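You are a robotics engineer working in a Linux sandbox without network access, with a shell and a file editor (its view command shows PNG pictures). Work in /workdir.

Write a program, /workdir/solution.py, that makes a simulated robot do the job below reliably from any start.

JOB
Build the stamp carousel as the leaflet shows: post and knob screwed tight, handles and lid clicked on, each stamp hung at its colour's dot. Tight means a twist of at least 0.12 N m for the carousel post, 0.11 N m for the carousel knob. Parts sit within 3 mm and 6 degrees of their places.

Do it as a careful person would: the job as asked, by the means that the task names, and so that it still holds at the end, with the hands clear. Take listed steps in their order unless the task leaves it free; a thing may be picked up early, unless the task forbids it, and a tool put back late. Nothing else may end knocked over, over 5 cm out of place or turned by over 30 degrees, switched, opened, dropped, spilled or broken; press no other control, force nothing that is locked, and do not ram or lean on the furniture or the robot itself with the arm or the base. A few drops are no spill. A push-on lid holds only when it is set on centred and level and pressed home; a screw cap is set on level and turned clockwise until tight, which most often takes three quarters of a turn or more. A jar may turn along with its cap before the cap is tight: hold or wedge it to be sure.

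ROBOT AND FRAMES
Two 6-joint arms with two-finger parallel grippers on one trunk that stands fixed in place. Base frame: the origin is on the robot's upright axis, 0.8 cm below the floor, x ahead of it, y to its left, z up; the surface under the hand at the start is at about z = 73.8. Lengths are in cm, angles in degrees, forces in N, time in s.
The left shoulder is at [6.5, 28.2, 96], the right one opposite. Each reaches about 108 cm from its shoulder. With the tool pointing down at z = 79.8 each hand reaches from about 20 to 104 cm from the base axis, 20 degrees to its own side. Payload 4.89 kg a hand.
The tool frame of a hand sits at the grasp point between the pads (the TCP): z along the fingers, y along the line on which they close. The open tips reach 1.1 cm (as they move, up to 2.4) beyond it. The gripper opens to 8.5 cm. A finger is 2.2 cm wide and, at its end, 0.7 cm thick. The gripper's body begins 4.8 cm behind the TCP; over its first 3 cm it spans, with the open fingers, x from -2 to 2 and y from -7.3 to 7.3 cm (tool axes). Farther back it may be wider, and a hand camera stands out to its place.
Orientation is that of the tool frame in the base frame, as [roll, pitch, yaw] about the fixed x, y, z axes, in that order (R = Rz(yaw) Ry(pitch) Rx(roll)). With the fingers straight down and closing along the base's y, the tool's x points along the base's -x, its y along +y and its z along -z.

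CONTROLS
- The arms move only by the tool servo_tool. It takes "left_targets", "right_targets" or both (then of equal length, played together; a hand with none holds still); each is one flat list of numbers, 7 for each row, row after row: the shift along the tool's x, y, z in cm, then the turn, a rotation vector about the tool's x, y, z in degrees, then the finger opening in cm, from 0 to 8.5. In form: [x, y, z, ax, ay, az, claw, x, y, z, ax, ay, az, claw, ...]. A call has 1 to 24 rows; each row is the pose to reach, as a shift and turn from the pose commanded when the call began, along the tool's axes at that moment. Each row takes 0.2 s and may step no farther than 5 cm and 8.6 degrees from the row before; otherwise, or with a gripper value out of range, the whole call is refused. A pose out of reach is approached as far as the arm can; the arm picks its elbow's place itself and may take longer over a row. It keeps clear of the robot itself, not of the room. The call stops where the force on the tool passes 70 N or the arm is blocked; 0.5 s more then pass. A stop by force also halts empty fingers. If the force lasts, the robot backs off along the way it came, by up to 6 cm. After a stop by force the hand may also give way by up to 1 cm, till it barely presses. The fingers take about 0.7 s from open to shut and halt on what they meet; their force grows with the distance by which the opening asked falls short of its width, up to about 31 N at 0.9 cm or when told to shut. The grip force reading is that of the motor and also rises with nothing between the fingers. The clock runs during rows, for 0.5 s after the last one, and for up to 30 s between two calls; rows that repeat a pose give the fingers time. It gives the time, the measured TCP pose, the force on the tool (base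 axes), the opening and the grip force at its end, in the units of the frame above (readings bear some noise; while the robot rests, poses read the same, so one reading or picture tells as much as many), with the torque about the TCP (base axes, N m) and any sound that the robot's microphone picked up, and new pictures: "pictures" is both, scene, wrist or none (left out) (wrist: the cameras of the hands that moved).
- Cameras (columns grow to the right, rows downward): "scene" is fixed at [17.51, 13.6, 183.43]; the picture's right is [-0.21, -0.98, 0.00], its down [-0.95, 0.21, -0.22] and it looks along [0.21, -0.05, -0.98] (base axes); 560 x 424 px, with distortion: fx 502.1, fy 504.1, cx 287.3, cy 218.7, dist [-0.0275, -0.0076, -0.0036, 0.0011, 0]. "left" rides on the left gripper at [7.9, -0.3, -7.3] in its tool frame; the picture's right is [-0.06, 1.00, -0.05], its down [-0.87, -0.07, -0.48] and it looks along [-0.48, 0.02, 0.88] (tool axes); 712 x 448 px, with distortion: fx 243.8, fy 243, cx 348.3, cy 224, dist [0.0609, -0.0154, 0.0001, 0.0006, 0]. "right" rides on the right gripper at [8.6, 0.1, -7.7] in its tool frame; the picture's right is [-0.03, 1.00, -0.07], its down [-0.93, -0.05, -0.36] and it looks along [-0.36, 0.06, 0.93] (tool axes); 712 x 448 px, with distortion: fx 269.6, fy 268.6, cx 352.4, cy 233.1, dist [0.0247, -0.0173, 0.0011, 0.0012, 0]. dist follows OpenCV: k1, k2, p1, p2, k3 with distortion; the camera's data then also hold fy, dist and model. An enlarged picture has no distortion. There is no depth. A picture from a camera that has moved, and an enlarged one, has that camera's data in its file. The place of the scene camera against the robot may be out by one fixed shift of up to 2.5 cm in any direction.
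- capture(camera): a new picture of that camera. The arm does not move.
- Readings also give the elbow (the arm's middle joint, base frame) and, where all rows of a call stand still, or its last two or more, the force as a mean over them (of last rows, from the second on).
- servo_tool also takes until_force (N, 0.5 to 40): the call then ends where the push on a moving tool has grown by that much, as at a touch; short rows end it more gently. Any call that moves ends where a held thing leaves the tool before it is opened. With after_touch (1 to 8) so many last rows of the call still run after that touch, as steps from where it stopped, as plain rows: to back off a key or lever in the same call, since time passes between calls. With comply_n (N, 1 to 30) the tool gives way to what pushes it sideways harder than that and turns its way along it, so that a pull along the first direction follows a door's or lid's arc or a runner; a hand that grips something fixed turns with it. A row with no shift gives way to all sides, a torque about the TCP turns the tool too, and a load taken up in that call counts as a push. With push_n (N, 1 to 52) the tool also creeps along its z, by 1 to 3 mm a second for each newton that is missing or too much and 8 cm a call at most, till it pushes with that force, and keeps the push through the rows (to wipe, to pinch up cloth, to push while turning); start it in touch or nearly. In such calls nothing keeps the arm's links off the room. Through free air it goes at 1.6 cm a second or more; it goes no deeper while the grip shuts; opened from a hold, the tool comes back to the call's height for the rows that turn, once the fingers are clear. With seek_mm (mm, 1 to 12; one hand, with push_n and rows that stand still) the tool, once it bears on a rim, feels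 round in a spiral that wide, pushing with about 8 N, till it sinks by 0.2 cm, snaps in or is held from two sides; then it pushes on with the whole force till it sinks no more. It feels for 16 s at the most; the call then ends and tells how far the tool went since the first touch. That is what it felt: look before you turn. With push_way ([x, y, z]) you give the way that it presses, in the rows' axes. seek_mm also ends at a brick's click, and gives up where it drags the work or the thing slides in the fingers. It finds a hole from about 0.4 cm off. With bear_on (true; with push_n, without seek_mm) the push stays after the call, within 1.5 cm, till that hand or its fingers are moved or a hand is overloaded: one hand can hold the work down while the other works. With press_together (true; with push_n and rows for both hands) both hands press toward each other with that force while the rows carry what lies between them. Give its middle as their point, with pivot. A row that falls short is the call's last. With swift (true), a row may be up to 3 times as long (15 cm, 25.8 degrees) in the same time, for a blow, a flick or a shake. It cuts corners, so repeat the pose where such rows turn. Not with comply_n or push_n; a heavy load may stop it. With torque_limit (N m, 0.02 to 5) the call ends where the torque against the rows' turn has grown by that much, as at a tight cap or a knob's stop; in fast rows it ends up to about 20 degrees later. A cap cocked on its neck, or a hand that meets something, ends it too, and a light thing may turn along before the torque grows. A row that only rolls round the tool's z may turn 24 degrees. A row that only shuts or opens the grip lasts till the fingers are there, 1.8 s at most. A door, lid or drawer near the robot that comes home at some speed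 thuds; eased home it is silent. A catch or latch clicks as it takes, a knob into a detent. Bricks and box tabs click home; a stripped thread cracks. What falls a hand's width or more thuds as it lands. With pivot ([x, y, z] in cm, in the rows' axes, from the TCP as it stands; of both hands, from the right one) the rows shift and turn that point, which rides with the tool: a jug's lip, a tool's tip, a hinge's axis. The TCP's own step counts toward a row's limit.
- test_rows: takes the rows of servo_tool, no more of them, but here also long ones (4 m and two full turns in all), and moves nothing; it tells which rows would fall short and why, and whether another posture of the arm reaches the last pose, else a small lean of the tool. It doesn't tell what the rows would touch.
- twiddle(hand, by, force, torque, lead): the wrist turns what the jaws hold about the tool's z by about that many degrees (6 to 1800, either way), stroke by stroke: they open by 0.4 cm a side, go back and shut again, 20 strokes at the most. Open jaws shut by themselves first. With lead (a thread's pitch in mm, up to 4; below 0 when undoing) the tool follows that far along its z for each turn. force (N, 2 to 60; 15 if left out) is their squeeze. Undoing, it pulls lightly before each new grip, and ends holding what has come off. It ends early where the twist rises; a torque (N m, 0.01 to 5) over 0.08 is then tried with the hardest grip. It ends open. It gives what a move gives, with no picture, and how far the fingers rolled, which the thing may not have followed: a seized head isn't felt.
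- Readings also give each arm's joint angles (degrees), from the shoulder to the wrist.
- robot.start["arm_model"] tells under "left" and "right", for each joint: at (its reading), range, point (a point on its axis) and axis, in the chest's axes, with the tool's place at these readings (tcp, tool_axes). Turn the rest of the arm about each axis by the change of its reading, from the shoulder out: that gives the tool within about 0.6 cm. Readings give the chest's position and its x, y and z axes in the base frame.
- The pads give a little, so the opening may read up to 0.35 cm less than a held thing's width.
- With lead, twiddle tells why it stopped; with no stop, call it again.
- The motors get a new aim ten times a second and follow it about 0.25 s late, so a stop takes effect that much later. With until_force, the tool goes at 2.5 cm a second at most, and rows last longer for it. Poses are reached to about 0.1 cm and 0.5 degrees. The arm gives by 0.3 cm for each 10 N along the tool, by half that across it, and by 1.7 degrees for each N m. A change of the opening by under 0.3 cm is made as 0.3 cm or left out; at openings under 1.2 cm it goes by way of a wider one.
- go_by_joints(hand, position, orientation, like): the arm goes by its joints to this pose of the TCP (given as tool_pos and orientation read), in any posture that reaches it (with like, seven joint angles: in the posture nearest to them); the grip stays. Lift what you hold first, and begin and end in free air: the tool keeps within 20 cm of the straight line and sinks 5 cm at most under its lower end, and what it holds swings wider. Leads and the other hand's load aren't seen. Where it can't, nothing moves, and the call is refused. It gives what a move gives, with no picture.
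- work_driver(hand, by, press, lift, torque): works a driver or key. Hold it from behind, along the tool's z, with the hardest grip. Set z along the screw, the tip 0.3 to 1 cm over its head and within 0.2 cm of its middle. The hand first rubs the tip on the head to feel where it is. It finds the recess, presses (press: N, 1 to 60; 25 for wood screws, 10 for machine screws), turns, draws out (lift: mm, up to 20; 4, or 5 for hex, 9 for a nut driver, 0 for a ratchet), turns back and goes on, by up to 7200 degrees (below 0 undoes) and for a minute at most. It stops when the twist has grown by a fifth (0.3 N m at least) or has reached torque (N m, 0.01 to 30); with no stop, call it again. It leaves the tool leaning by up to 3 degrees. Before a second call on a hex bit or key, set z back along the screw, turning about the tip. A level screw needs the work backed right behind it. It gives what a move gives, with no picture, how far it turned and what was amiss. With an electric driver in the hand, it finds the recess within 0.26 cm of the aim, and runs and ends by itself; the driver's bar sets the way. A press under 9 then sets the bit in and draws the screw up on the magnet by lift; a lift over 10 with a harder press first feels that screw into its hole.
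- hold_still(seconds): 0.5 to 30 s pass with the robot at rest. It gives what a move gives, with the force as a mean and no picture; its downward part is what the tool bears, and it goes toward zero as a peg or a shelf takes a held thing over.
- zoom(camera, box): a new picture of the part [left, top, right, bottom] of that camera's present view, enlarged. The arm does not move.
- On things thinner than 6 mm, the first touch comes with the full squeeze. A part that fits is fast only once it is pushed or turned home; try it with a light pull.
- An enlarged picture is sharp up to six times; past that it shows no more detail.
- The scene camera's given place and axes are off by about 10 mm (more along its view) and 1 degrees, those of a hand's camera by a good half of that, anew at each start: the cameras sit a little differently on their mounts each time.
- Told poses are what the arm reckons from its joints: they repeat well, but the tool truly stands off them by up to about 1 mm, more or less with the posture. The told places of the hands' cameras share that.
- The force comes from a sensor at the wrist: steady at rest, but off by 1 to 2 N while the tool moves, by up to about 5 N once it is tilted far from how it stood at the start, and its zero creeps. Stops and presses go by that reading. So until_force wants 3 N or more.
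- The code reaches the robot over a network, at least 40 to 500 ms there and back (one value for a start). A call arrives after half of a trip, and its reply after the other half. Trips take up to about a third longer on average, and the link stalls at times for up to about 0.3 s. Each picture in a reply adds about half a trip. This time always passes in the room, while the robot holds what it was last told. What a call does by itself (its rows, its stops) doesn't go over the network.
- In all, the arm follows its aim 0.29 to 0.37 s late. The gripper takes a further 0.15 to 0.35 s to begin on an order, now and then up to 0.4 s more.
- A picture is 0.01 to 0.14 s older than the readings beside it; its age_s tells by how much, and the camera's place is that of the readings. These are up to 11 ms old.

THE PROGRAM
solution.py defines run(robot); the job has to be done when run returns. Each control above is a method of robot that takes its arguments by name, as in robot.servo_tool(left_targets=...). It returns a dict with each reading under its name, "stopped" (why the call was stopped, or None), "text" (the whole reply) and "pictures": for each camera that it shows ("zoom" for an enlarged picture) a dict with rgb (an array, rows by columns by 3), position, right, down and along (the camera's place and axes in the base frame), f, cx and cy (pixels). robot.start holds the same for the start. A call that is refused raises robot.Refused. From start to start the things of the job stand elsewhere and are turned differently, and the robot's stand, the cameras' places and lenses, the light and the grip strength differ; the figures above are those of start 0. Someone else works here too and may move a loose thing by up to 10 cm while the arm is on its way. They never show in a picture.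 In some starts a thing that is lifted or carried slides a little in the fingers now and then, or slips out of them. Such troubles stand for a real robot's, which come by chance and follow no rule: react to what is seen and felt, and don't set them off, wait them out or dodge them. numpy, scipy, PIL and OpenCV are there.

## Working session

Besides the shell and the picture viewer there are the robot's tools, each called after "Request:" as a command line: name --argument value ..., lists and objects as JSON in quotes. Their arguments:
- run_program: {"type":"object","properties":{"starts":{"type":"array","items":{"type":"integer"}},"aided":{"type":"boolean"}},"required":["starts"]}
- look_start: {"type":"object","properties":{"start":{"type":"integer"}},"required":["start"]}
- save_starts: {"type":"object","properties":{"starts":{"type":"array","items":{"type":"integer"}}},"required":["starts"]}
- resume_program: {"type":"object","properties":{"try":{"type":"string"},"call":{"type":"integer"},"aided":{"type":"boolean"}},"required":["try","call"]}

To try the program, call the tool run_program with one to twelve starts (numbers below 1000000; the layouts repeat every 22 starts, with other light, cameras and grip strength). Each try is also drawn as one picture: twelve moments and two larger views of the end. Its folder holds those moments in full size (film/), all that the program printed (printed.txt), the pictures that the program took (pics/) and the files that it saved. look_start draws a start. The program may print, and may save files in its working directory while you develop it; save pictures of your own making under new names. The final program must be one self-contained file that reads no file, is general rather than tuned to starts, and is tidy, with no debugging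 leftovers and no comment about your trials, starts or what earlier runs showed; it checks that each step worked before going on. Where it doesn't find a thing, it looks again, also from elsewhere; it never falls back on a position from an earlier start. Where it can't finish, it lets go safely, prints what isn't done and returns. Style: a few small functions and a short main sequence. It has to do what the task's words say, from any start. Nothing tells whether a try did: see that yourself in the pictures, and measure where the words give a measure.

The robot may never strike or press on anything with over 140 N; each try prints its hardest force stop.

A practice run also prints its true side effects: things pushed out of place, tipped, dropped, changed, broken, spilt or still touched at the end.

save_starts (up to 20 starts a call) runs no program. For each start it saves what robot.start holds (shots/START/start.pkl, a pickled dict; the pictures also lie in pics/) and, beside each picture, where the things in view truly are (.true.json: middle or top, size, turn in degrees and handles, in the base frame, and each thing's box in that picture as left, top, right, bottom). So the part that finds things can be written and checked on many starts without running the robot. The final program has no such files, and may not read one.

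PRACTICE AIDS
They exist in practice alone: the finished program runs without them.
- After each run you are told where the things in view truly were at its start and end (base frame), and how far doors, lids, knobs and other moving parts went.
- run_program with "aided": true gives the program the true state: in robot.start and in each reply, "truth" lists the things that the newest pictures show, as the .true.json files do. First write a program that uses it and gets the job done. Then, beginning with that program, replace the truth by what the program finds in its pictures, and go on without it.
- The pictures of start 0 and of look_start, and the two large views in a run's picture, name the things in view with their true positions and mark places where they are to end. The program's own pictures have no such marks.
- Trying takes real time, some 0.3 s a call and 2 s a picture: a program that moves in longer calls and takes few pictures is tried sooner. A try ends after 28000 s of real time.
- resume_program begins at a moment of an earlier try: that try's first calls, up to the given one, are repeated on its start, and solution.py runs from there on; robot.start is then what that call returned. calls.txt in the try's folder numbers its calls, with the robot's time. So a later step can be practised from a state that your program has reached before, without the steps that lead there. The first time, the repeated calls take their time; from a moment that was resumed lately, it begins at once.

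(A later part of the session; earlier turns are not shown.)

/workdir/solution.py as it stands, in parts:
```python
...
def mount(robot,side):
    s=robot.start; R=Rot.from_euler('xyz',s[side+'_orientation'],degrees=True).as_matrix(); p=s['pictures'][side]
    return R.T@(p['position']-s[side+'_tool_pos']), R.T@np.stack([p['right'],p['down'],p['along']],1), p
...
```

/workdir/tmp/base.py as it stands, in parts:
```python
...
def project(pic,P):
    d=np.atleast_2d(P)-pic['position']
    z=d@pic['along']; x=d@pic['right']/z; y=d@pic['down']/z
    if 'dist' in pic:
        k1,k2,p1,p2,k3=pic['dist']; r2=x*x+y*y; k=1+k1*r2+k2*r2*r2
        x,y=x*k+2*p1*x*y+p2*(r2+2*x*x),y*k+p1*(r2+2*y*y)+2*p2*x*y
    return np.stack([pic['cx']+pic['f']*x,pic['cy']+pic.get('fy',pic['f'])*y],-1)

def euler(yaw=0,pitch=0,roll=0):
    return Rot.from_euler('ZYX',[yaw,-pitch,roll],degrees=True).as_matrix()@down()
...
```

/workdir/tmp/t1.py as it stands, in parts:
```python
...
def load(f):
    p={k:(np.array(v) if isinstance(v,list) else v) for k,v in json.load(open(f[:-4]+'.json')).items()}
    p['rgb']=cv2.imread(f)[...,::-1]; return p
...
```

```bash
cd /workdir && ls runs/007_start5 && cat > tmp/cal.py <<'E'
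import pickle,numpy as np,cv2,sys
sys.path.insert(0,'tmp')
from base import *
from scipy.optimize import least_squares
from scipy import ndimage as ni
def cam(v,x):
    C=np.stack([v['right'],v['down'],v['along']],1)
    C2=C@Rot.from_rotvec(x[3:6],degrees=True).as_matrix()
    return dict(v,position=v['position']+v['R']@x[:3],right=C2[:,0],down=C2[:,1],along=C2[:,2],f=v['f']*(1+(x[9]/100 if len(x)>9 else 0)))
def logo(v,P):
    g=np.arange(-4.5,4.5,.02); X,Y=np.meshgrid(P[0]+g,P[1]+g,indexing='ij'); W=np.stack([X,Y,0*X+P[2]],-1)
    im=cv2.remap(v['rgb'],project(v,W.reshape(-1,3)).reshape(*X.shape,2).astype(np.float32),None,cv2.INTER_LINEAR).astype(np.float32)
    r=cv2.GaussianBlur(im[...,0],(0,0),1)
    th=cv2.morphologyEx(r,cv2.MORPH_TOPHAT,np.ones((25,25),np.uint8))
    m=th>0.5*np.percentile(th,99.5)
    lab,n=ni.label(cv2.dilate(m.astype(np.uint8),np.ones((15,15),np.uint8)))
    k=1+np.argmax(ni.sum(m,lab,range(1,n+1))); m&=lab==k
    return project(v,W[m].mean(0))[0], m.sum()*.0004
if __name__=='__main__':
  for run in ('007_start5','007_start27'):
    V=pickle.load(open(f'runs/{run}/cal.pkl','rb'))
    for side in ('left','right'):
        vs=[v for v in V if v['side']==side]
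        x=np.r_[np.zeros(6),57,17,75.2]
        for it in range(2):
            o=[logo(cam(v,x),x[6:9]) for v in vs]
            def res(x,idx=range(len(vs))): return np.concatenate([(project(cam(vs[i],x),x[6:9])[0]-o[i][0])*np.linalg.norm(x[6:9]-vs[i]['position'])/vs[i]['f'] for i in idx])
            x=least_squares(res,x,loss='soft_l1',f_scale=.03).x
        print(run,side,x.round(3),'rms mm',10*res(x).std().round(4)); print(np.round([a for _,a in o],2)); print((10*res(x)).round(2).reshape(-1,2).T)
        y=least_squares(res,np.r_[x,0],loss='soft_l1',f_scale=.03).x; print(' with f',y.round(3),10*res(y).std().round(4))
        for k in range(3):
            idx=list(range(k,28,3)); print('  sub',(least_squares(res,x,args=(idx,)).x-x).round(3))
E
python3 tmp/cal.py
```

```text
cal.pkl
calls.txt
film
film.png
pics
printed.txt
solution.py
007_start5 left [ 0.179  0.348  0.155 -0.12   0.391  0.359 56.512 17.85  75.394] rms mm 0.144
[2.4  2.44 2.39 2.39 2.39 2.42 2.38 2.36 2.39 2.47 2.45 2.34 2.42 2.45
 2.42 2.4  2.41 2.43 2.41 2.45 2.41 2.43 2.44 2.44 2.43 2.41 2.42 2.37]
[[-0.15 -0.05  0.05 -0.13  0.2   0.05  0.19 -0.13  0.1  -0.06 -0.19  0.08
  -0.01 -0.35 -0.01  0.04 -0.1  -0.11 -0.03  0.06  0.09  0.23 -0.02 -0.08
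   0.11  0.12  0.01  0.01]
 [-0.12 -0.12 -0.02 -0.24 -0.11 -0.04  0.09  0.32  0.21 -0.17 -0.02  0.12
  -0.05 -0.12  0.12  0.07 -0.07  0.32  0.08  0.06 -0.33 -0.03 -0.04  0.06
   0.01  0.16  0.18 -0.32]]
 with f [ 0.147  0.353  0.27  -0.146  0.384  0.36  56.512 17.851 75.395 -0.41 ] 0.14300000000000002
  sub [-0.018 -0.021  0.015  0.034  0.041  0.059  0.001 -0.002  0.003]
  sub [ 0.11   0.292 -0.061 -0.155 -0.55  -0.014 -0.003  0.005  0.063]
  sub [-0.032  0.03  -0.099  0.078 -0.057  0.141 -0.004 -0.003  0.029]
007_start5 right [-0.087 -0.109  0.751 -0.232  0.2    0.673 56.467 17.833 75.337] rms mm 0.177
[2.27 2.28 2.32 2.31 2.31 2.31 2.31 2.34 2.32 2.31 2.31 2.31 2.32 2.35
 2.31 2.31 2.3  2.33 2.34 2.31 2.3  2.28 2.31 2.29 2.3  2.31 2.32 2.3 ]
[[-0.25 -0.26  0.34  0.04 -0.04 -0.03  0.27  0.31 -0.03 -0.03  0.15 -0.24
  -0.22 -0.33 -0.07  0.29 -0.05  0.01 -0.1   0.18  0.09 -0.1   0.35 -0.17
  -0.17  0.12 -0.07  0.16]
 [-0.33 -0.29 -0.1   0.12  0.03  0.26  0.29 -0.04 -0.07  0.28 -0.05  0.1
  -0.01 -0.   -0.29 -0.21  0.03 -0.01  0.09 -0.07 -0.01 -0.01  0.1   0.19
   0.16  0.05 -0.22 -0.02]]
 with f [-0.087 -0.109  0.751 -0.232  0.2    0.673 56.467 17.833 75.337 -0.   ] 0.177
  sub [-0.036  0.144 -0.119  0.122 -0.271 -0.095 -0.013 -0.007  0.015]
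  sub [-0.07  -0.1    0.066  0.103  0.194  0.114  0.016 -0.01  -0.004]
  sub [ 0.013  0.004  0.082 -0.055 -0.01   0.044  0.007  0.015 -0.017]
007_start27 left [-1.4900e-01 -2.2000e-02 -5.7600e-01  1.4700e-01  1.3100e-01  2.1300e-01
  5.6494e+01  1.7821e+01  7.5348e+01] rms mm 0.172
[2.31 2.33 2.29 2.31 2.3  2.32 2.31 2.28 2.31 2.34 2.33 2.25 2.32 2.33
 2.32 2.29 2.3  2.32 2.28 2.34 2.31 2.32 2.33 2.32 2.31 2.3  2.32 2.27]
[[-0.08  0.2  -0.34  0.11  0.14  0.02 -0.09  0.04 -0.04  0.04  0.09  0.09
  -0.07  0.13  0.13 -0.43 -0.07 -0.07  0.21 -0.05 -0.16  0.15 -0.03 -0.27
  -0.1   0.29  0.06 -0.1 ]
 [-0.08  0.02 -0.06  0.12 -0.09  0.48  0.08  0.2  -0.07 -0.22 -0.11 -0.21
  -0.17 -0.27  0.18 -0.12  0.22  0.07  0.16 -0.09  0.01  0.27 -0.16 -0.11
   0.1   0.1   0.21 -0.28]]
 with f [-8.0000e-02 -2.7000e-02 -8.5400e-01  2.4600e-01  1.1800e-01  2.1000e-01
  5.6495e+01  1.7820e+01  7.5347e+01  9.8100e-01] 0.16899999999999998
  sub [ 0.03   0.02  -0.018 -0.033 -0.029 -0.104  0.004  0.001 -0.03 ]
  sub [-0.218  0.034 -0.008  0.382 -0.056 -0.056 -0.005  0.005 -0.001]
  sub [ 0.027 -0.117  0.111 -0.096  0.151  0.208 -0.001 -0.006 -0.005]
007_start27 right [ 4.8100e-01 -1.2300e-01  2.7000e-02  4.4000e-01 -1.5900e-01  6.3000e-02
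  5.6496e+01  1.7852e+01  7.5395e+01] rms mm 0.207
[2.3  2.31 2.33 2.34 2.34 2.32 2.35 2.37 2.32 2.34 2.35 2.31 2.35 2.37
 2.31 2.34 2.33 2.34 2.36 2.34 2.33 2.32 2.34 2.31 2.32 2.33 2.34 2.34]
[[-0.05  0.1   0.36 -0.29  0.14  0.    0.07 -0.21 -0.13  0.37  0.02 -0.68
   0.01  0.06 -0.35  0.19 -0.15  0.01  0.33 -0.16 -0.04  0.22  0.02  0.22
  -0.16  0.14 -0.16 -0.06]
 [-0.01 -0.45 -0.24  0.1  -0.15  0.35  0.43  0.05  0.03  0.18  0.16 -0.17
  -0.05 -0.16 -0.25  0.21 -0.14  0.08  0.13 -0.23 -0.06  0.1  -0.04  0.13
  -0.05 -0.02  0.16 -0.08]]
 with f [ 5.2500e-01 -1.3800e-01 -1.6600e-01  5.2100e-01 -1.5000e-01  6.4000e-02
  5.6498e+01  1.7852e+01  7.5393e+01  7.9800e-01] 0.20500000000000002
  sub [-0.081  0.065 -0.126  0.157 -0.118  0.023 -0.013 -0.02   0.059]
  sub [-0.014  0.096 -0.013  0.028 -0.174 -0.063 -0.014 -0.011  0.051]
  sub [-0.035  0.012  0.119  0.044 -0.028  0.037  0.016  0.032 -0.073]
```

```bash
cd /workdir && cat > tmp/design.py <<'E'
import numpy as np,sys,itertools,pickle
sys.path.insert(0,'tmp')
from base import *
c=np.array([8,0,-7.7])
def sk(v): return np.array([[0,-v[2],v[1]],[v[2],0,-v[0]],[-v[1],v[0],0]])
def J(R,q):
    d=q-c; n=d/np.linalg.norm(d); Pn=np.eye(3)-np.outer(n,n)
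    return Pn@np.hstack([np.eye(3),-sk(d)*np.pi/180,-R.T])
def ev(views):
    H=np.diag([1/.35**2]*3+[1/.35**2]*3+[1e-3]*3)
    for R,q in views: j=J(R,q); H=H+j.T@j/.018**2
    C=np.linalg.inv(H); o=[]
    for q in ([0,0,3],[4,0,10]):
        j=np.hstack([np.eye(3),-sk(np.array(q)-c)*np.pi/180,np.zeros((3,3))]); o.append(np.sqrt(np.diag(j@C@j.T))*10)
    return np.concatenate(o+[np.sqrt(np.diag(C))[3:6]])
rng=np.random.default_rng(0)
for hmin in (4,8,13):
  cand=[]
  for yaw,pi,ro,z,qy,qx in itertools.product((-80,0,80),(-25,0,30),(-30,0,30),(5,9,14,18,35),(-.7,0,.7),(-.5,0)):
    R=euler(yaw,pi,ro); q=c+np.array([qx,qy,1])*(z+7.7)
    if -(R@q)[2]>=hmin and (R@(q-c))[2]/np.linalg.norm(q-c)<-.7: cand.append((R,q,(yaw,pi,ro,z,qy,qx)))
  for n in (10,14):
    print(hmin,n,'random',np.mean([ev([cand[i][:2] for i in rng.choice(len(cand),n)]) for _ in range(20)],0).round(2))
    S=[]
    for k in range(n):
        S.append(min(cand,key=lambda v:(ev([s[:2] for s in S+[v]])[:6]**2).sum()))
    print(hmin,n,'greedy',ev([s[:2] for s in S]).round(2))
  print([s[2] for s in S])
V=pickle.load(open('runs/007_start5/cal.pkl','rb'))
for side in('left','right'):
  print(np.std([v['R'].T@(v['position']-v['p']) for v in V if v['side']==side],0))
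from scipy.optimize import least_squares
def rz(a): return Rot.from_euler('z',a,degrees=True).as_matrix()
def ry(a): return Rot.from_euler('y',a,degrees=True).as_matrix()
def rx(a): return Rot.from_euler('x',a,degrees=True).as_matrix()
def fk(q,s,L):
    A=rz(-s*q[0]); p=np.array([L[0],s*L[1],L[2]]); p=p+A@ry(q[1])@[0,0,L[3]]+A@ry(q[1]+q[3])@[0,0,L[4]]
    B=A@ry(q[1]+q[3]-q[4]); p=p+B@[L[5],-s*L[6],0]
    C=B@rx(s*(q[5]-90))@rz(s*q[6])@np.diag([-1,1,-1.]); return p+C@[0,0,L[7]],C
f=lambda L:np.concatenate([fk(v['q'],1 if v['side']=='left' else -1,L)[0]-v['p'] for v in V])
r=least_squares(f,[6,42,96,42.5,39.2,10,13.3,24.2]); print(r.x.round(2),f(r.x).std())
print(max(Rot.from_matrix(fk(v['q'],1 if v['side']=='left' else -1,r.x)[1].T@v['R']).magnitude() for v in V)*57.3)
E
python3 tmp/design.py
```

```text
4 10 random [0.13 0.14 0.16 0.1  0.11 0.17 0.04 0.04 0.03]
4 10 greedy [0.07 0.09 0.1  0.06 0.08 0.1  0.02 0.03 0.03]
4 14 random [0.1  0.11 0.13 0.07 0.08 0.13 0.03 0.03 0.02]
4 14 greedy [0.06 0.07 0.09 0.05 0.06 0.08 0.02 0.03 0.02]
[(-80, -25, 30, 35, -0.7, -0.5), (80, 0, -30, 5, 0.7, 0), (-80, 30, -30, 35, 0.7, 0), (-80, -25, 30, 5, -0.7, -0.5), (-80, 30, -30, 5, 0.7, 0), (80, -25, 30, 5, -0.7, 0), (-80, 30, 0, 5, 0, 0), (80, -25, -30, 5, 0.7, 0), (80, -25, 30, 5, -0.7, -0.5), (-80, -25, 30, 5, -0.7, -0.5), (-80, -25, -30, 5, 0.7, -0.5), (80, 30, 30, 5, -0.7, 0), (80, -25, -30, 5, 0.7, -0.5), (-80, -25, 30, 5, -0.7, -0.5)]
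8 10 random [0.13 0.14 0.17 0.1  0.11 0.17 0.03 0.04 0.03]
8 10 greedy [0.08 0.1  0.11 0.06 0.08 0.1  0.02 0.03 0.03]
8 14 random [0.11 0.12 0.14 0.08 0.1  0.14 0.03 0.03 0.02]
8 14 greedy [0.06 0.08 0.09 0.05 0.07 0.09 0.02 0.03 0.02]
[(-80, -25, 30, 35, -0.7, -0.5), (80, 0, -30, 5, 0.7, 0), (-80, 30, -30, 35, 0.7, 0), (-80, -25, 30, 9, -0.7, -0.5), (-80, 30, -30, 5, 0.7, 0), (80, -25, 30, 9, -0.7, 0), (-80, -25, 0, 9, 0, -0.5), (80, 0, 30, 5, -0.7, 0), (80, -25, -30, 9, 0.7, -0.5), (-80, 0, -30, 5, 0.7, 0), (-80, 30, 30, 5, -0.7, 0), (80, 0, -30, 5, 0.7, 0), (-80, 0, 30, 5, -0.7, 0), (-80, -25, -30, 9, 0.7, -0.5)]
13 10 random [0.17 0.19 0.17 0.13 0.16 0.18 0.04 0.04 0.02]
13 10 greedy [0.09 0.12 0.11 0.08 0.1  0.11 0.03 0.03 0.02]
13 14 random [0.13 0.15 0.13 0.1  0.12 0.13 0.03 0.03 0.02]
13 14 greedy [0.07 0.1  0.09 0.06 0.08 0.09 0.02 0.02 0.02]
[(-80, -25, 30, 35, -0.7, -0.5), (80, 0, -30, 9, 0.7, 0), (-80, 30, -30, 35, 0.7, 0), (-80, -25, 30, 14, -0.7, -0.5), (-80, 0, -30, 9, 0.7, -0.5), (80, 30, 30, 14, 0, 0), (-80, 0, 30, 9, -0.7, 0), (-80, -25, -30, 14, 0.7, 0), (80, 0, 30, 9, -0.7, -0.5), (-80, 0, 30, 9, -0.7, 0), (-80, 0, -30, 9, 0.7, 0), (80, 0, -30, 9, 0.7, 0), (0, -25, -30, 35, 0.7, -0.5), (80, 0, 30, 9, -0.7, 0)]
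[0.02347336 0.02106953 0.02322453]
[0.03077966 0.02268195 0.02687026]
[ 5.95 41.99 96.   42.49 39.23 10.03 13.39 24.18] 0.030983367272837258
0.15061937261720806
```

```bash
cd /workdir && mkdir -p src && cat > src/a_geometry.py <<'E'
import itertools

import cv2
import numpy as np
from scipy import ndimage
from scipy.optimize import least_squares
from scipy.spatial.transform import Rotation

inv, norm = np.linalg.inv, np.linalg.norm
UP = np.array([0.0, 0.0, 1.0])


class Trouble(Exception):
    """A step did not work out."""


# ---------------------------------------------------------------- poses (4 x 4, cm and degrees)

def shift(x=0.0, y=0.0, z=0.0):
    pose = np.eye(4)
    pose[:3, 3] = x, y, z
    return pose


def turn(x=0.0, y=0.0, z=0.0):
    """The turn by a rotation vector."""
    pose = np.eye(4)
    pose[:3, :3] = cv2.Rodrigues(np.radians([x, y, z]).astype(float))[0]
    return pose


def turn_of(pose):
    return Rotation.from_matrix(pose[:3, :3]).as_rotvec(degrees=True)


def apply(pose, points):
    return np.asarray(points) @ pose[:3, :3].T + pose[:3, 3]


def unit(vectors):
    return vectors / np.maximum(norm(vectors, axis=-1, keepdims=True), 1e-9)


def swing(start, end):
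    """The shortest turn that takes one direction to another."""
    axis = np.cross(start, end)
    return turn(*unit(axis) * np.degrees(np.arctan2(norm(axis), np.dot(start, end))))


def heading(vector):
    return np.degrees(np.arctan2(vector[1], vector[0]))


def lattice(pose, half_x, half_y, step):
    """A grid of points in the xy plane of a pose."""
    x, y = (np.arange(-round(half / step), round(half / step) + 1) * step for half in (half_x, half_y))
    return apply(pose, np.stack(np.meshgrid(x, y, [0.0], indexing="ij"), -1)[:, :, 0])


DOWN = turn(y=180)
E
cat > tmp/survey_tail.py <<'E'

class Picture:
    def __init__(self, shot, hand):
        self.rgb, self.f, self.centre = shot["rgb"].astype(np.float32), shot["f"], np.array([shot["cx"], shot["cy"]])
        self.hand, self.tool = hand, camera_pose(shot) @ inv(hand.told_mount)
    @property
    def pose(self):
        return self.tool @ self.hand.mount
    def project(self, points):
        local = apply(inv(self.pose), points)
        return self.centre + self.f * local[..., :2] / np.maximum(local[..., 2:], 1e-3)
    def sample(self, points):
        return cv2.remap(self.rgb, self.project(points).astype(np.float32), None, cv2.INTER_LINEAR, borderMode=cv2.BORDER_REPLICATE)

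def camera_pose(shot):
    pose = shift(*shot["position"])
    pose[:3, :3] = Rotation.from_matrix(np.column_stack([shot[k] for k in ("right", "down", "along")])).as_matrix()
    return pose

class Hand:
    def __init__(self, robot, side):
        self.robot, self.side, self.sign = robot, side, 1 if side == "left" else -1
        self.read(robot.start)
        self.claw = 8.5
        self.lens = robot.start["pictures"][side]
        self.mount = self.told_mount = inv(self.pose) @ camera_pose(self.lens)
        self.shoulder = np.add(robot.start["chest position"], robot.start["arm_model"][side]["point"][0])
    def read(self, reply):
        self.pose = shift(*reply[self.side + "_tool_pos"])
        self.pose[:3, :3] = Rotation.from_euler("xyz", reply[self.side + "_orientation"], degrees=True).as_matrix()
        self.reply = reply
    def joints(self, pose):
        wrist = apply(pose, [0, 0, -24.2]) - self.shoulder
        if norm(wrist[:2])<20: return None
        pan = heading(wrist) + self.sign * np.degrees(np.arcsin(13.35 / norm(wrist[:2])))
        pitch, lean, roll = Rotation.from_matrix((turn(z=-pan) @ pose @ DOWN)[:3, :3]).as_euler("YXZ", degrees=True)
        x, _, z = apply(turn(z=-pan), wrist) - apply(turn(y=pitch), [10, 0, 0])
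        reach = np.hypot(x, z)
        if not 20 < reach < 81 or abs(lean) > 60 or abs(roll) > 170: return None
        return pan, pitch, lean, roll
    def move(self, goal):
        while True:
            d = inv(self.pose) @ goal; v = np.r_[d[:3, 3], turn_of(d)]
            n = int(max(norm(v[:3]) / 4.8, norm(v[3:]) / 8.3)) + 1
            rows = [[*v * k / n, self.claw] for k in range(1, min(n, 22) + 1)]
            self.read(self.robot.servo_tool(**{self.side + "_targets": np.ravel(rows + rows[-1:] * 2).tolist()}))
            if n <= 22: return
    def photo(self, point, size):
        x, y, z = apply(inv(self.pose @ self.mount), point)
        full = np.array(self.lens["rgb"].shape[1::-1]) / 2
        half = full * np.clip(size * self.lens["f"] / z / 2 / full[1], 1 / 6, 1)
        middle = np.clip([self.lens["cx"] + self.lens["f"] * x / z, self.lens["cy"] + self.lens["f"] * y / z], half, 2 * full - half)
        box = np.round([*middle - half, *middle + half]).astype(int).tolist()
        return Picture(self.robot.zoom(camera=self.side, box=box)["pictures"]["zoom"], self)
    def viewpoint(self, point, eye, yaw=0, aside=0):
        upright = turn(z=yaw) @ DOWN
        pose = swing(apply(upright, [-0.3, aside, 1]), point - eye) @ upright
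        return shift(*eye) @ pose @ shift(*-self.mount[:3, 3])

def find_base(pic):
    grid = lattice(shift(65, 10, 75), 45, 55, 0.2)
    im = pic.sample(grid); grey = cv2.medianBlur(im.max(-1), 5)
    found = []
    for level in np.geomspace(15, 120, 25):
        m = cv2.morphologyEx((grey < level).astype(np.uint8), cv2.MORPH_CLOSE, np.ones((3, 3)))
        for c in cv2.findContours(m, cv2.RETR_LIST, cv2.CHAIN_APPROX_SIMPLE)[0]:
            (col, row), (a, b), ang = cv2.minAreaRect(c)
            if abs(max(a, b) * .2 - 24) < 3 and abs(min(a, b) * .2 - 13) < 2.2:
                found.append((cv2.contourArea(c) / a / b, row, col, -ang + (90 if b > a else 0)))
    fill, row, col, yaw = max(found)
    print('base', len(found), fill, grid[int(row), int(col)], yaw)
    return shift(*grid[int(row), int(col)]) @ turn(z=(yaw + 90) % 180 - 90)

def gold(pic, grid):
    return cv2.morphologyEx(cv2.GaussianBlur(pic.sample(grid) @ np.float32([1, .5, -1]), (0, 0), 1), cv2.MORPH_TOPHAT, np.ones((13, 13)))

def calibrate(hand, logo):
    rng = np.random.default_rng(0)
    out = heading(logo[:3, 3] - hand.shoulder)
    hand.move(hand.viewpoint(logo[:3, 3], logo[:3, 3] + apply(turn(z=out), [-14, 0, 26]), out))
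    pics = [hand.photo(logo[:3, 3], 12)]
    grid = lattice(logo, 3, 5, .04)
    g = gold(pics[0], grid)
    logo = logo.copy(); logo[:3, 3] = grid[np.unravel_index(cv2.blur(g, (130, 20)).argmax(), g.shape)]
    spots = [pics[0].project(logo[:3, 3])]
    def match(pic):
        ray = pics[0].pose[:3, :3] @ [*(spots[0] - pics[0].centre) / pics[0].f, 1]
        eye = pics[0].pose[:3, 3]
        anchor = logo.copy(); anchor[:3, 3] = eye + ray * (logo[2, 3] - eye[2]) / ray[2]
        s = cv2.matchTemplate(gold(pic, lattice(logo, 3.8, 6, .04)), gold(pics[0], lattice(anchor, .8, 3, .04)), cv2.TM_CCOEFF_NORMED)
        i, j = np.add(np.unravel_index(s[1:-1, 1:-1].argmax(), s[1:-1, 1:-1].shape), 1)
        sub = [(a - c) / (2 * (a - 2 * b + c)) for a, b, c in (s[i - 1:i + 2, j], s[i, j - 1:j + 2])]
        return pic.project(apply(logo, [*(np.add([i, j], sub) - 75) * .04, 0]))
    def solve():
        p0 = logo[:3, 3].copy()
        def res(x):
            hand.mount = hand.told_mount @ shift(*x[:3]) @ turn(*x[3:6])
            logo[:3, 3] = p0 + x[6:]
            return np.concatenate([(p.project(logo[:3, 3]) - s) * norm(logo[:3, 3] - p.pose[:3, 3]) / p.f / .02 for p, s in zip(pics, spots)] + [x[:6] / .4, x[6:] / 1.5])
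        r = least_squares(res, np.zeros(9)); r = least_squares(res, r.x, loss='soft_l1'); res(r.x); return r
    for yaw in [-70] * 5 + [0] * 2 + [70] * 6:
        for _ in range(300):
            d = rng.choice([22, 22, 22, 42])
            eye = logo[:3, 3] + apply(turn(z=rng.uniform(0, 360)) @ turn(y=rng.uniform(25, 40)), [0, 0, d + rng.uniform(0, 5)])
            pose = hand.viewpoint(logo[:3, 3], eye, out + yaw, rng.choice([-.6, .6]))
            if hand.joints(pose) and pose[2, 3] > logo[2, 3] + 14 and pose[2, 2] < -.72 and max(pose[0,3],eye[0],apply(pose,[0,0,-20])[0]-8)<logo[0,3]+14: break
        else: print('no view')
        hand.move(pose)
        pics.append(hand.photo(logo[:3, 3], 10)); spots.append(match(pics[-1])); solve()
    spots[1:] = [match(p) for p in pics[1:]]
    r = solve()
    print(hand.side, r.x[:6].round(2), logo[:3, 3].round(3), 'rms mm %.3f max %.3f' % (r.fun[:-9].std() * .2, abs(r.fun[:-9]).max() * .2))
    return logo, pics

def run(robot):
    import pickle
    L, R = Hand(robot, 'left'), Hand(robot, 'right')
    park = lambda h: h.move(shift(45, 48 * h.sign, 112) @ DOWN)
    R.move(shift(z=112 - R.pose[2, 3]) @ R.pose); park(R)
    L.move(L.viewpoint(np.array([62, 10, 75]), np.array([42, 18, 128])))
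    first = L.photo([62, 10, 75], 65)
    base = find_base(first)
    logo = base @ shift(-4.4, 4.7)
    D = lambda p: dict(rgb=p.rgb.astype(np.uint8), f=p.f, centre=p.centre, pose=p.pose, tool=p.tool, side=p.hand.side)
    out = dict(base=base, survey=[], cal=[], leaf=[], logo=[])
    for h in (L, R):
        logo, pics = calibrate(h, logo); out['cal'] += [D(p) for p in pics[:4]]; out['logo'].append(logo)
        b = logo @ shift(4.4, -4.7, -1.3)
        for (eu, ev), (tu, tv) in [((-24, 12), (-12, 24)), ((-4, 12), (10, 24)), ((-4, 36), (10, 24)), ((-24, 36), (-12, 24))]:
            t = apply(b, [tu, tv * h.sign, 0]); h.move(h.viewpoint(t, apply(b, [eu, ev * h.sign, 42])))
            out['survey'].append(D(h.photo(t, 36)))
        t = apply(b, [26, 0, 11]); h.move(h.viewpoint(t, apply(b, [-8, 10 * h.sign, 42])))
        out['leaf'].append(D(h.photo(t, 32)))
        park(h)
    out['first'] = D(first)
    pickle.dump(out, open('survey.pkl', 'wb'))
E
cat src/a_geometry.py tmp/survey_tail.py > solution.py
```

```text
(no output)
```

Request:
run_program --starts '[5,2]' --aided true

```text
start 5: the program ran to its end; ended at 125 s after 82 calls; force stops 0; side effects: none; picture: runs/008_start5/film.png
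truly, at the start (base frame, cm): brass bearing middle [47.2, 29.3, 74.5], turned 74.0 degrees; slotted disc middle [59.4, 47.9, 75.0], turned -134.0 degrees; grey collar middle [51.7, 11.8, 74.5], turned -33.0 degrees; red stamp block middle [49.7, -6.7, 75.2], turned -9.0 degrees; orange stamp block middle [42.5, -1.7, 75.2], turned -133.0 degrees; yellow stamp block middle [53.8, -31.2, 74.7], turned 89.0 degrees; green stamp block middle [53.5, -15.8, 75.2], turned -119.0 degrees; blue stamp block middle [43.1, -10.0, 75.2], turned 84.0 degrees; purple stamp block middle [41.4, -26.9, 75.2], turned -177.0 degrees; small ink pad middle [58.3, 36.1, 74.9], turned -97.0 degrees; carousel post middle [65.8, 29.3, 79.6], turned 40.0 degrees; carousel knob middle [47.5, 8.4, 75.4], turned -133.0 degrees; stamp handle middle [73.2, -6.1, 74.9], turned -3.0 degrees; stamp handle middle [67.3, -14.9, 75.1], turned 1.0 degrees; stamp handle middle [79.3, -21.0, 74.5], turned 34.0 degrees; stamp handle middle [64.4, -8.7, 75.1], turned 29.0 degrees
truly, at the end (base frame, cm): brass bearing middle [47.2, 29.3, 74.5], turned 74.0 degrees; slotted disc middle [59.4, 47.9, 75.0], turned -134.0 degrees; grey collar middle [51.7, 11.8, 74.5], turned -33.0 degrees; red stamp block middle [49.7, -6.7, 75.2], turned -9.0 degrees; orange stamp block middle [42.5, -1.7, 75.2], turned -133.0 degrees; yellow stamp block middle [53.8, -31.2, 74.7], turned 89.0 degrees; green stamp block middle [53.5, -15.8, 75.2], turned -119.0 degrees; blue stamp block middle [43.1, -10.0, 75.2], turned 84.0 degrees; purple stamp block middle [41.4, -26.9, 75.2], turned -177.0 degrees; small ink pad middle [58.3, 36.1, 74.9], turned -97.0 degrees; carousel post middle [65.8, 29.3, 79.6], turned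 40.0 degrees; carousel knob middle [47.5, 8.4, 75.4], turned -133.0 degrees; stamp handle middle [73.2, -6.1, 74.9], turned -3.0 degrees; stamp handle middle [67.3, -14.9, 75.1], turned 1.0 degrees; stamp handle middle [79.3, -21.0, 74.5], turned 34.0 degrees; stamp handle middle [64.4, -8.7, 75.1], turned 29.0 degrees
base 12 0.9584916792795168 [61.4 12.4 75. ] 2.1211013793945312
left [ 0.28 -0.16  0.1  -0.04  0.55  0.32] [56.497 17.902 75.383] rms mm 0.095 max 0.209
right [-0.11 -0.34  0.67 -0.35  0.25  0.65] [56.463 17.865 75.328] rms mm 0.122 max 0.272

start 2: the program ran to its end; ended at 115 s after 82 calls; force stops 0; side effects: none; picture: runs/008_start2/film.png
truly, at the start (base frame, cm): brass bearing middle [77.4, 23.7, 73.6], turned -47.0 degrees; slotted disc middle [96.7, 57.1, 74.1], turned -125.0 degrees; grey collar middle [88.4, 35.6, 73.6], turned 142.0 degrees; red stamp block middle [66.3, 13.6, 74.3], turned -86.0 degrees; orange stamp block middle [74.7, -24.2, 73.8], turned -9.0 degrees; yellow stamp block middle [64.9, 5.4, 74.3], turned -131.0 degrees; green stamp block middle [68.9, -21.1, 74.1], turned 66.0 degrees; blue stamp block middle [74.3, 2.3, 74.3], turned -144.0 degrees; purple stamp block middle [76.3, -4.6, 74.3], turned 88.0 degrees; small ink pad middle [81.2, 36.8, 74.0], turned 172.0 degrees; carousel post middle [91.8, 37.2, 78.8], turned -16.0 degrees; carousel knob middle [74.9, 18.8, 74.5], turned 168.0 degrees; stamp handle middle [96.1, -1.7, 73.8], turned 17.0 degrees; stamp handle middle [104.3, -5.5, 73.6], turned -138.0 degrees; stamp handle middle [88.5, -24.9, 73.6], turned 31.0 degrees; stamp handle middle [85.1, -0.7, 75.8], turned -66.0 degrees
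truly, at the end (base frame, cm): brass bearing middle [77.4, 23.7, 73.6], turned -47.0 degrees; slotted disc middle [96.7, 57.1, 74.1], turned -125.0 degrees; grey collar middle [88.4, 35.6, 73.6], turned 142.0 degrees; red stamp block middle [66.3, 13.6, 74.3], turned -86.0 degrees; orange stamp block middle [74.7, -24.2, 73.8], turned -9.0 degrees; yellow stamp block middle [64.9, 5.4, 74.3], turned -131.0 degrees; green stamp block middle [68.9, -21.1, 74.1], turned 66.0 degrees; blue stamp block middle [74.3, 2.3, 74.3], turned -144.0 degrees; purple stamp block middle [76.3, -4.6, 74.3], turned 88.0 degrees; small ink pad middle [81.2, 36.8, 74.0], turned 172.0 degrees; carousel post middle [91.8, 37.2, 78.8], turned -16.0 degrees; carousel knob middle [74.9, 18.8, 74.5], turned 168.0 degrees; stamp handle middle [96.1, -1.7, 73.8], turned 17.0 degrees; stamp handle middle [104.3, -5.5, 73.6], turned -138.0 degrees; stamp handle middle [88.5, -24.9, 73.6], turned 31.0 degrees; stamp handle middle [85.1, -0.7, 75.8], turned -66.0 degrees
base 11 0.9683964953807739 [85.4 19.4 75. ] -5.04245138168335
left [-0.46 -0.02 -0.54  0.18 -0.1  -0.09] [81.932 24.223 74.488] rms mm 0.167 max 0.418
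right [ 0.99 -0.52  0.48 -0.51 -0.3   0.38] [81.877 24.154 74.387] rms mm 0.150 max 0.362
```

```bash
cd /workdir && python3 - <<'E'
import pickle,numpy as np,cv2
d=pickle.load(open('runs/008_start2/survey.pkl','rb'))
ims=[p['rgb'][:448,:712][::-1,::-1] for p in d['survey']+d['leaf']+[d['first'],d['cal'][1]]]
print([i.shape for i in ims])
ims=[cv2.resize(i,(534,336),interpolation=cv2.INTER_AREA) for i in ims]
cv2.imwrite('tmp/a.png',np.vstack([np.hstack(ims[k:k+3]) for k in range(0,12,3)])[...,::-1])
E
```

```text
[(448, 712, 3), (448, 712, 3), (448, 712, 3), (448, 712, 3), (448, 712, 3), (448, 712, 3), (448, 712, 3), (448, 712, 3), (448, 712, 3), (448, 712, 3), (448, 712, 3), (448, 712, 3)]
```

View /workdir/tmp/a.png

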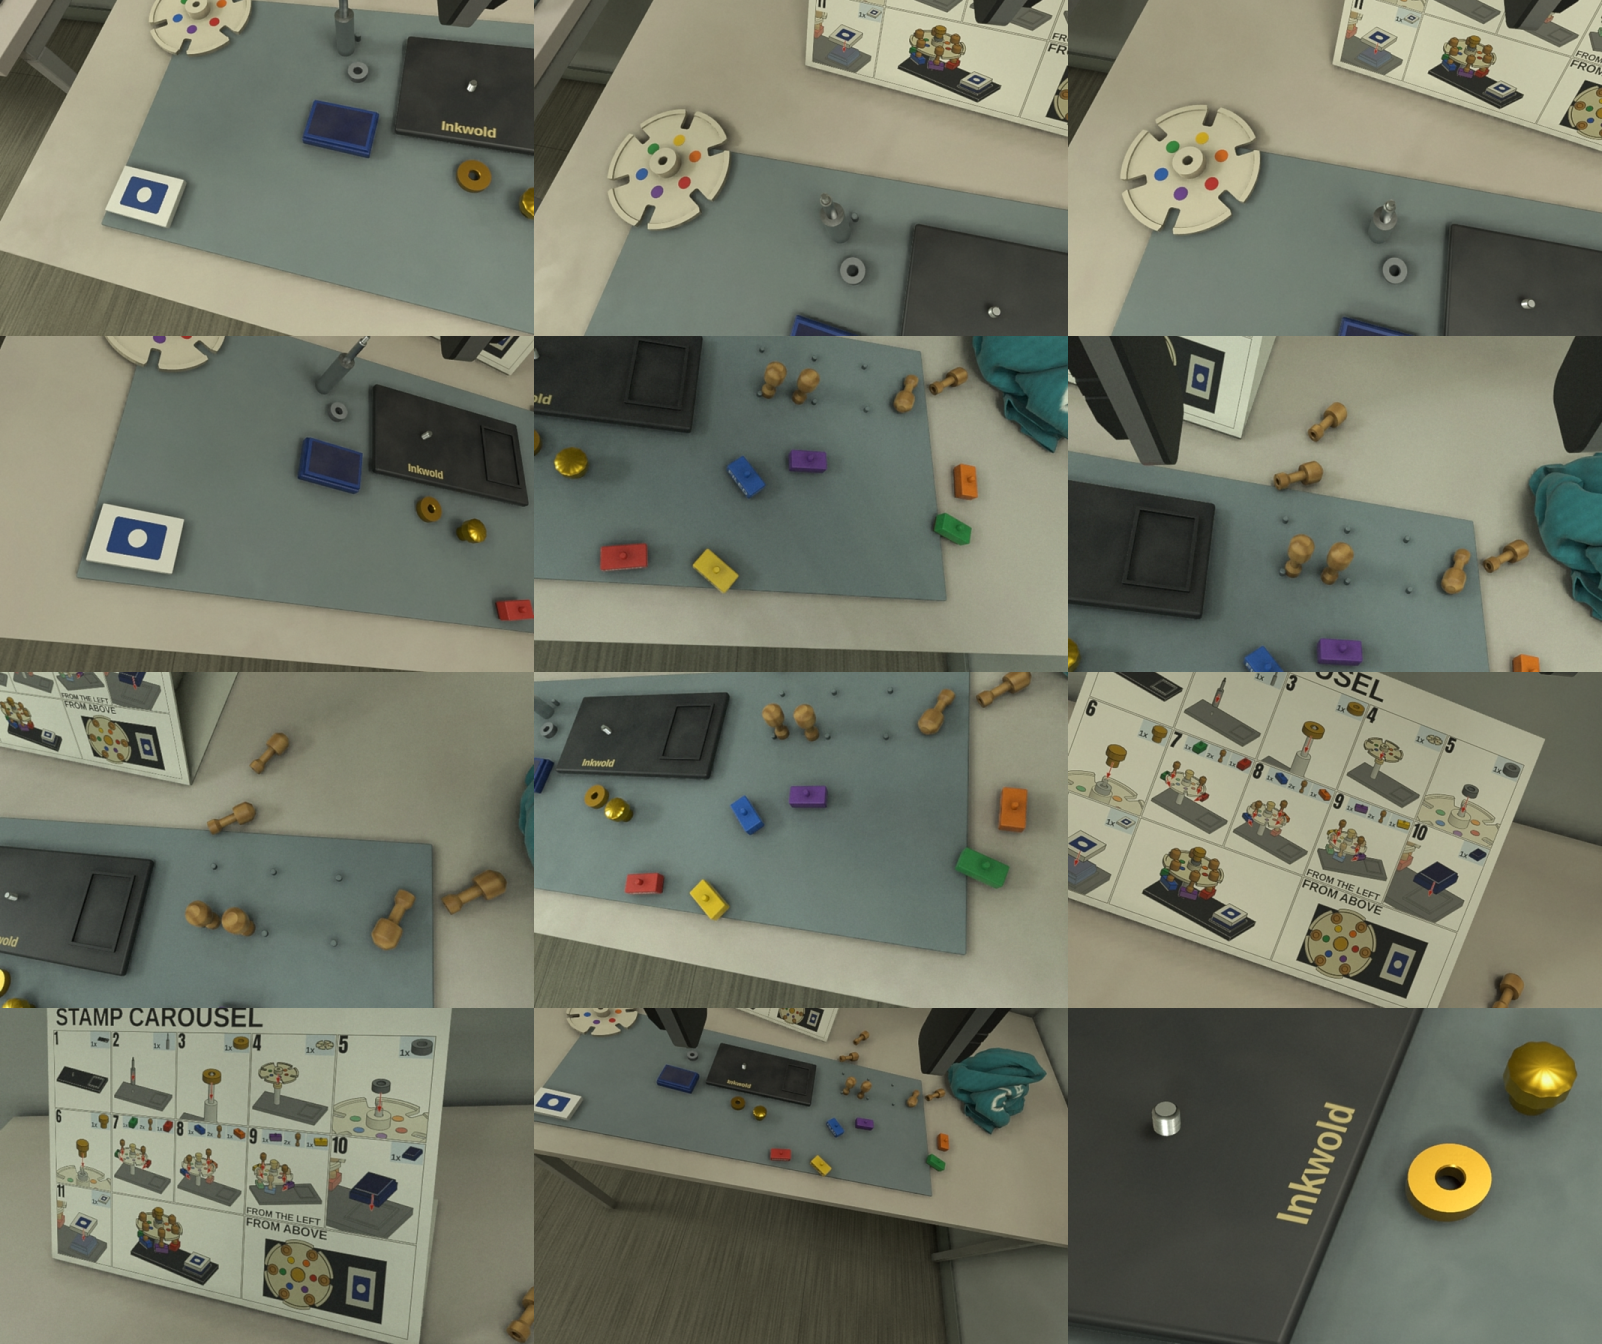

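```bash
cd /workdir && python3 - <<'E'
s=open('tmp/survey_tail.py').read()
s=s.replace("[-0.3, aside, 1]","[-self.gaze, aside, 1]")
s=s.replace("    def read(self, reply):","        self.gaze = np.tan((0.64 - np.arcsin(self.mount[0, 2]) - np.arctan(self.lens['cy'] / self.lens['f'])) / 2)\n    def read(self, reply):")
s=s.replace("np.array([62, 10, 75])","np.array([67, 10, 75])").replace("L.photo([62, 10, 75], 65)","L.photo([65, 10, 75], 60)")
s=s.replace("ev * h.sign, 42]","ev * h.sign, 45]").replace("(-12, 24)","(-12, 26)").replace("(10, 24)","(10, 26)").replace("h.photo(t, 36)","h.photo(t, 38)")
s=s.replace("        park(h)\n","""        for t in robot.start['truth']:
            c=np.array(t['centre']); size=max(t['size'])*1.15+2.5
            if ('stamp' in t['name'])==(h is L) or (t['name'][:4] in ('yell','blue','purp') and not t['tilt']): continue
            o=heading(c-h.shoulder); ps=[]
            for az in (-60,60):
                for k in range(8):
                    a=az*(1-k/10)
                    pose=h.viewpoint(c,c+apply(turn(z=o+a)@turn(y=-25-3*k),[0,0,25+k]),o)
                    if h.joints(pose): break
                h.move(pose); ps.append(D(h.photo(c,size)))
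            out.setdefault('close',[]).append((t,ps))
        if h is L:
          for name,c,size in (('stud',apply(logo,[4.6,0,.5]),5),('frame',apply(logo,[4.6,-12,0]),11),('base',apply(logo,[4.6,-4.7,0]),18)):
            ps=[]; o=heading(c-h.shoulder)
            for az in (-60,60):
                h.move(h.viewpoint(c,c+apply(turn(z=o+az)@turn(y=-25),[0,0,25]),0)); ps.append(D(h.photo(c,size)))
            out['close'].append((dict(name=name,centre=c),ps))
        park(h)
""")
s=s.replace("out['first'] = D(first)","out['first'] = D(first); out['truth']=robot.start['truth']")
open('tmp/survey_tail.py','w').write(s)
E
cat src/a_geometry.py tmp/survey_tail.py > solution.py
```

```text
(no output)
```

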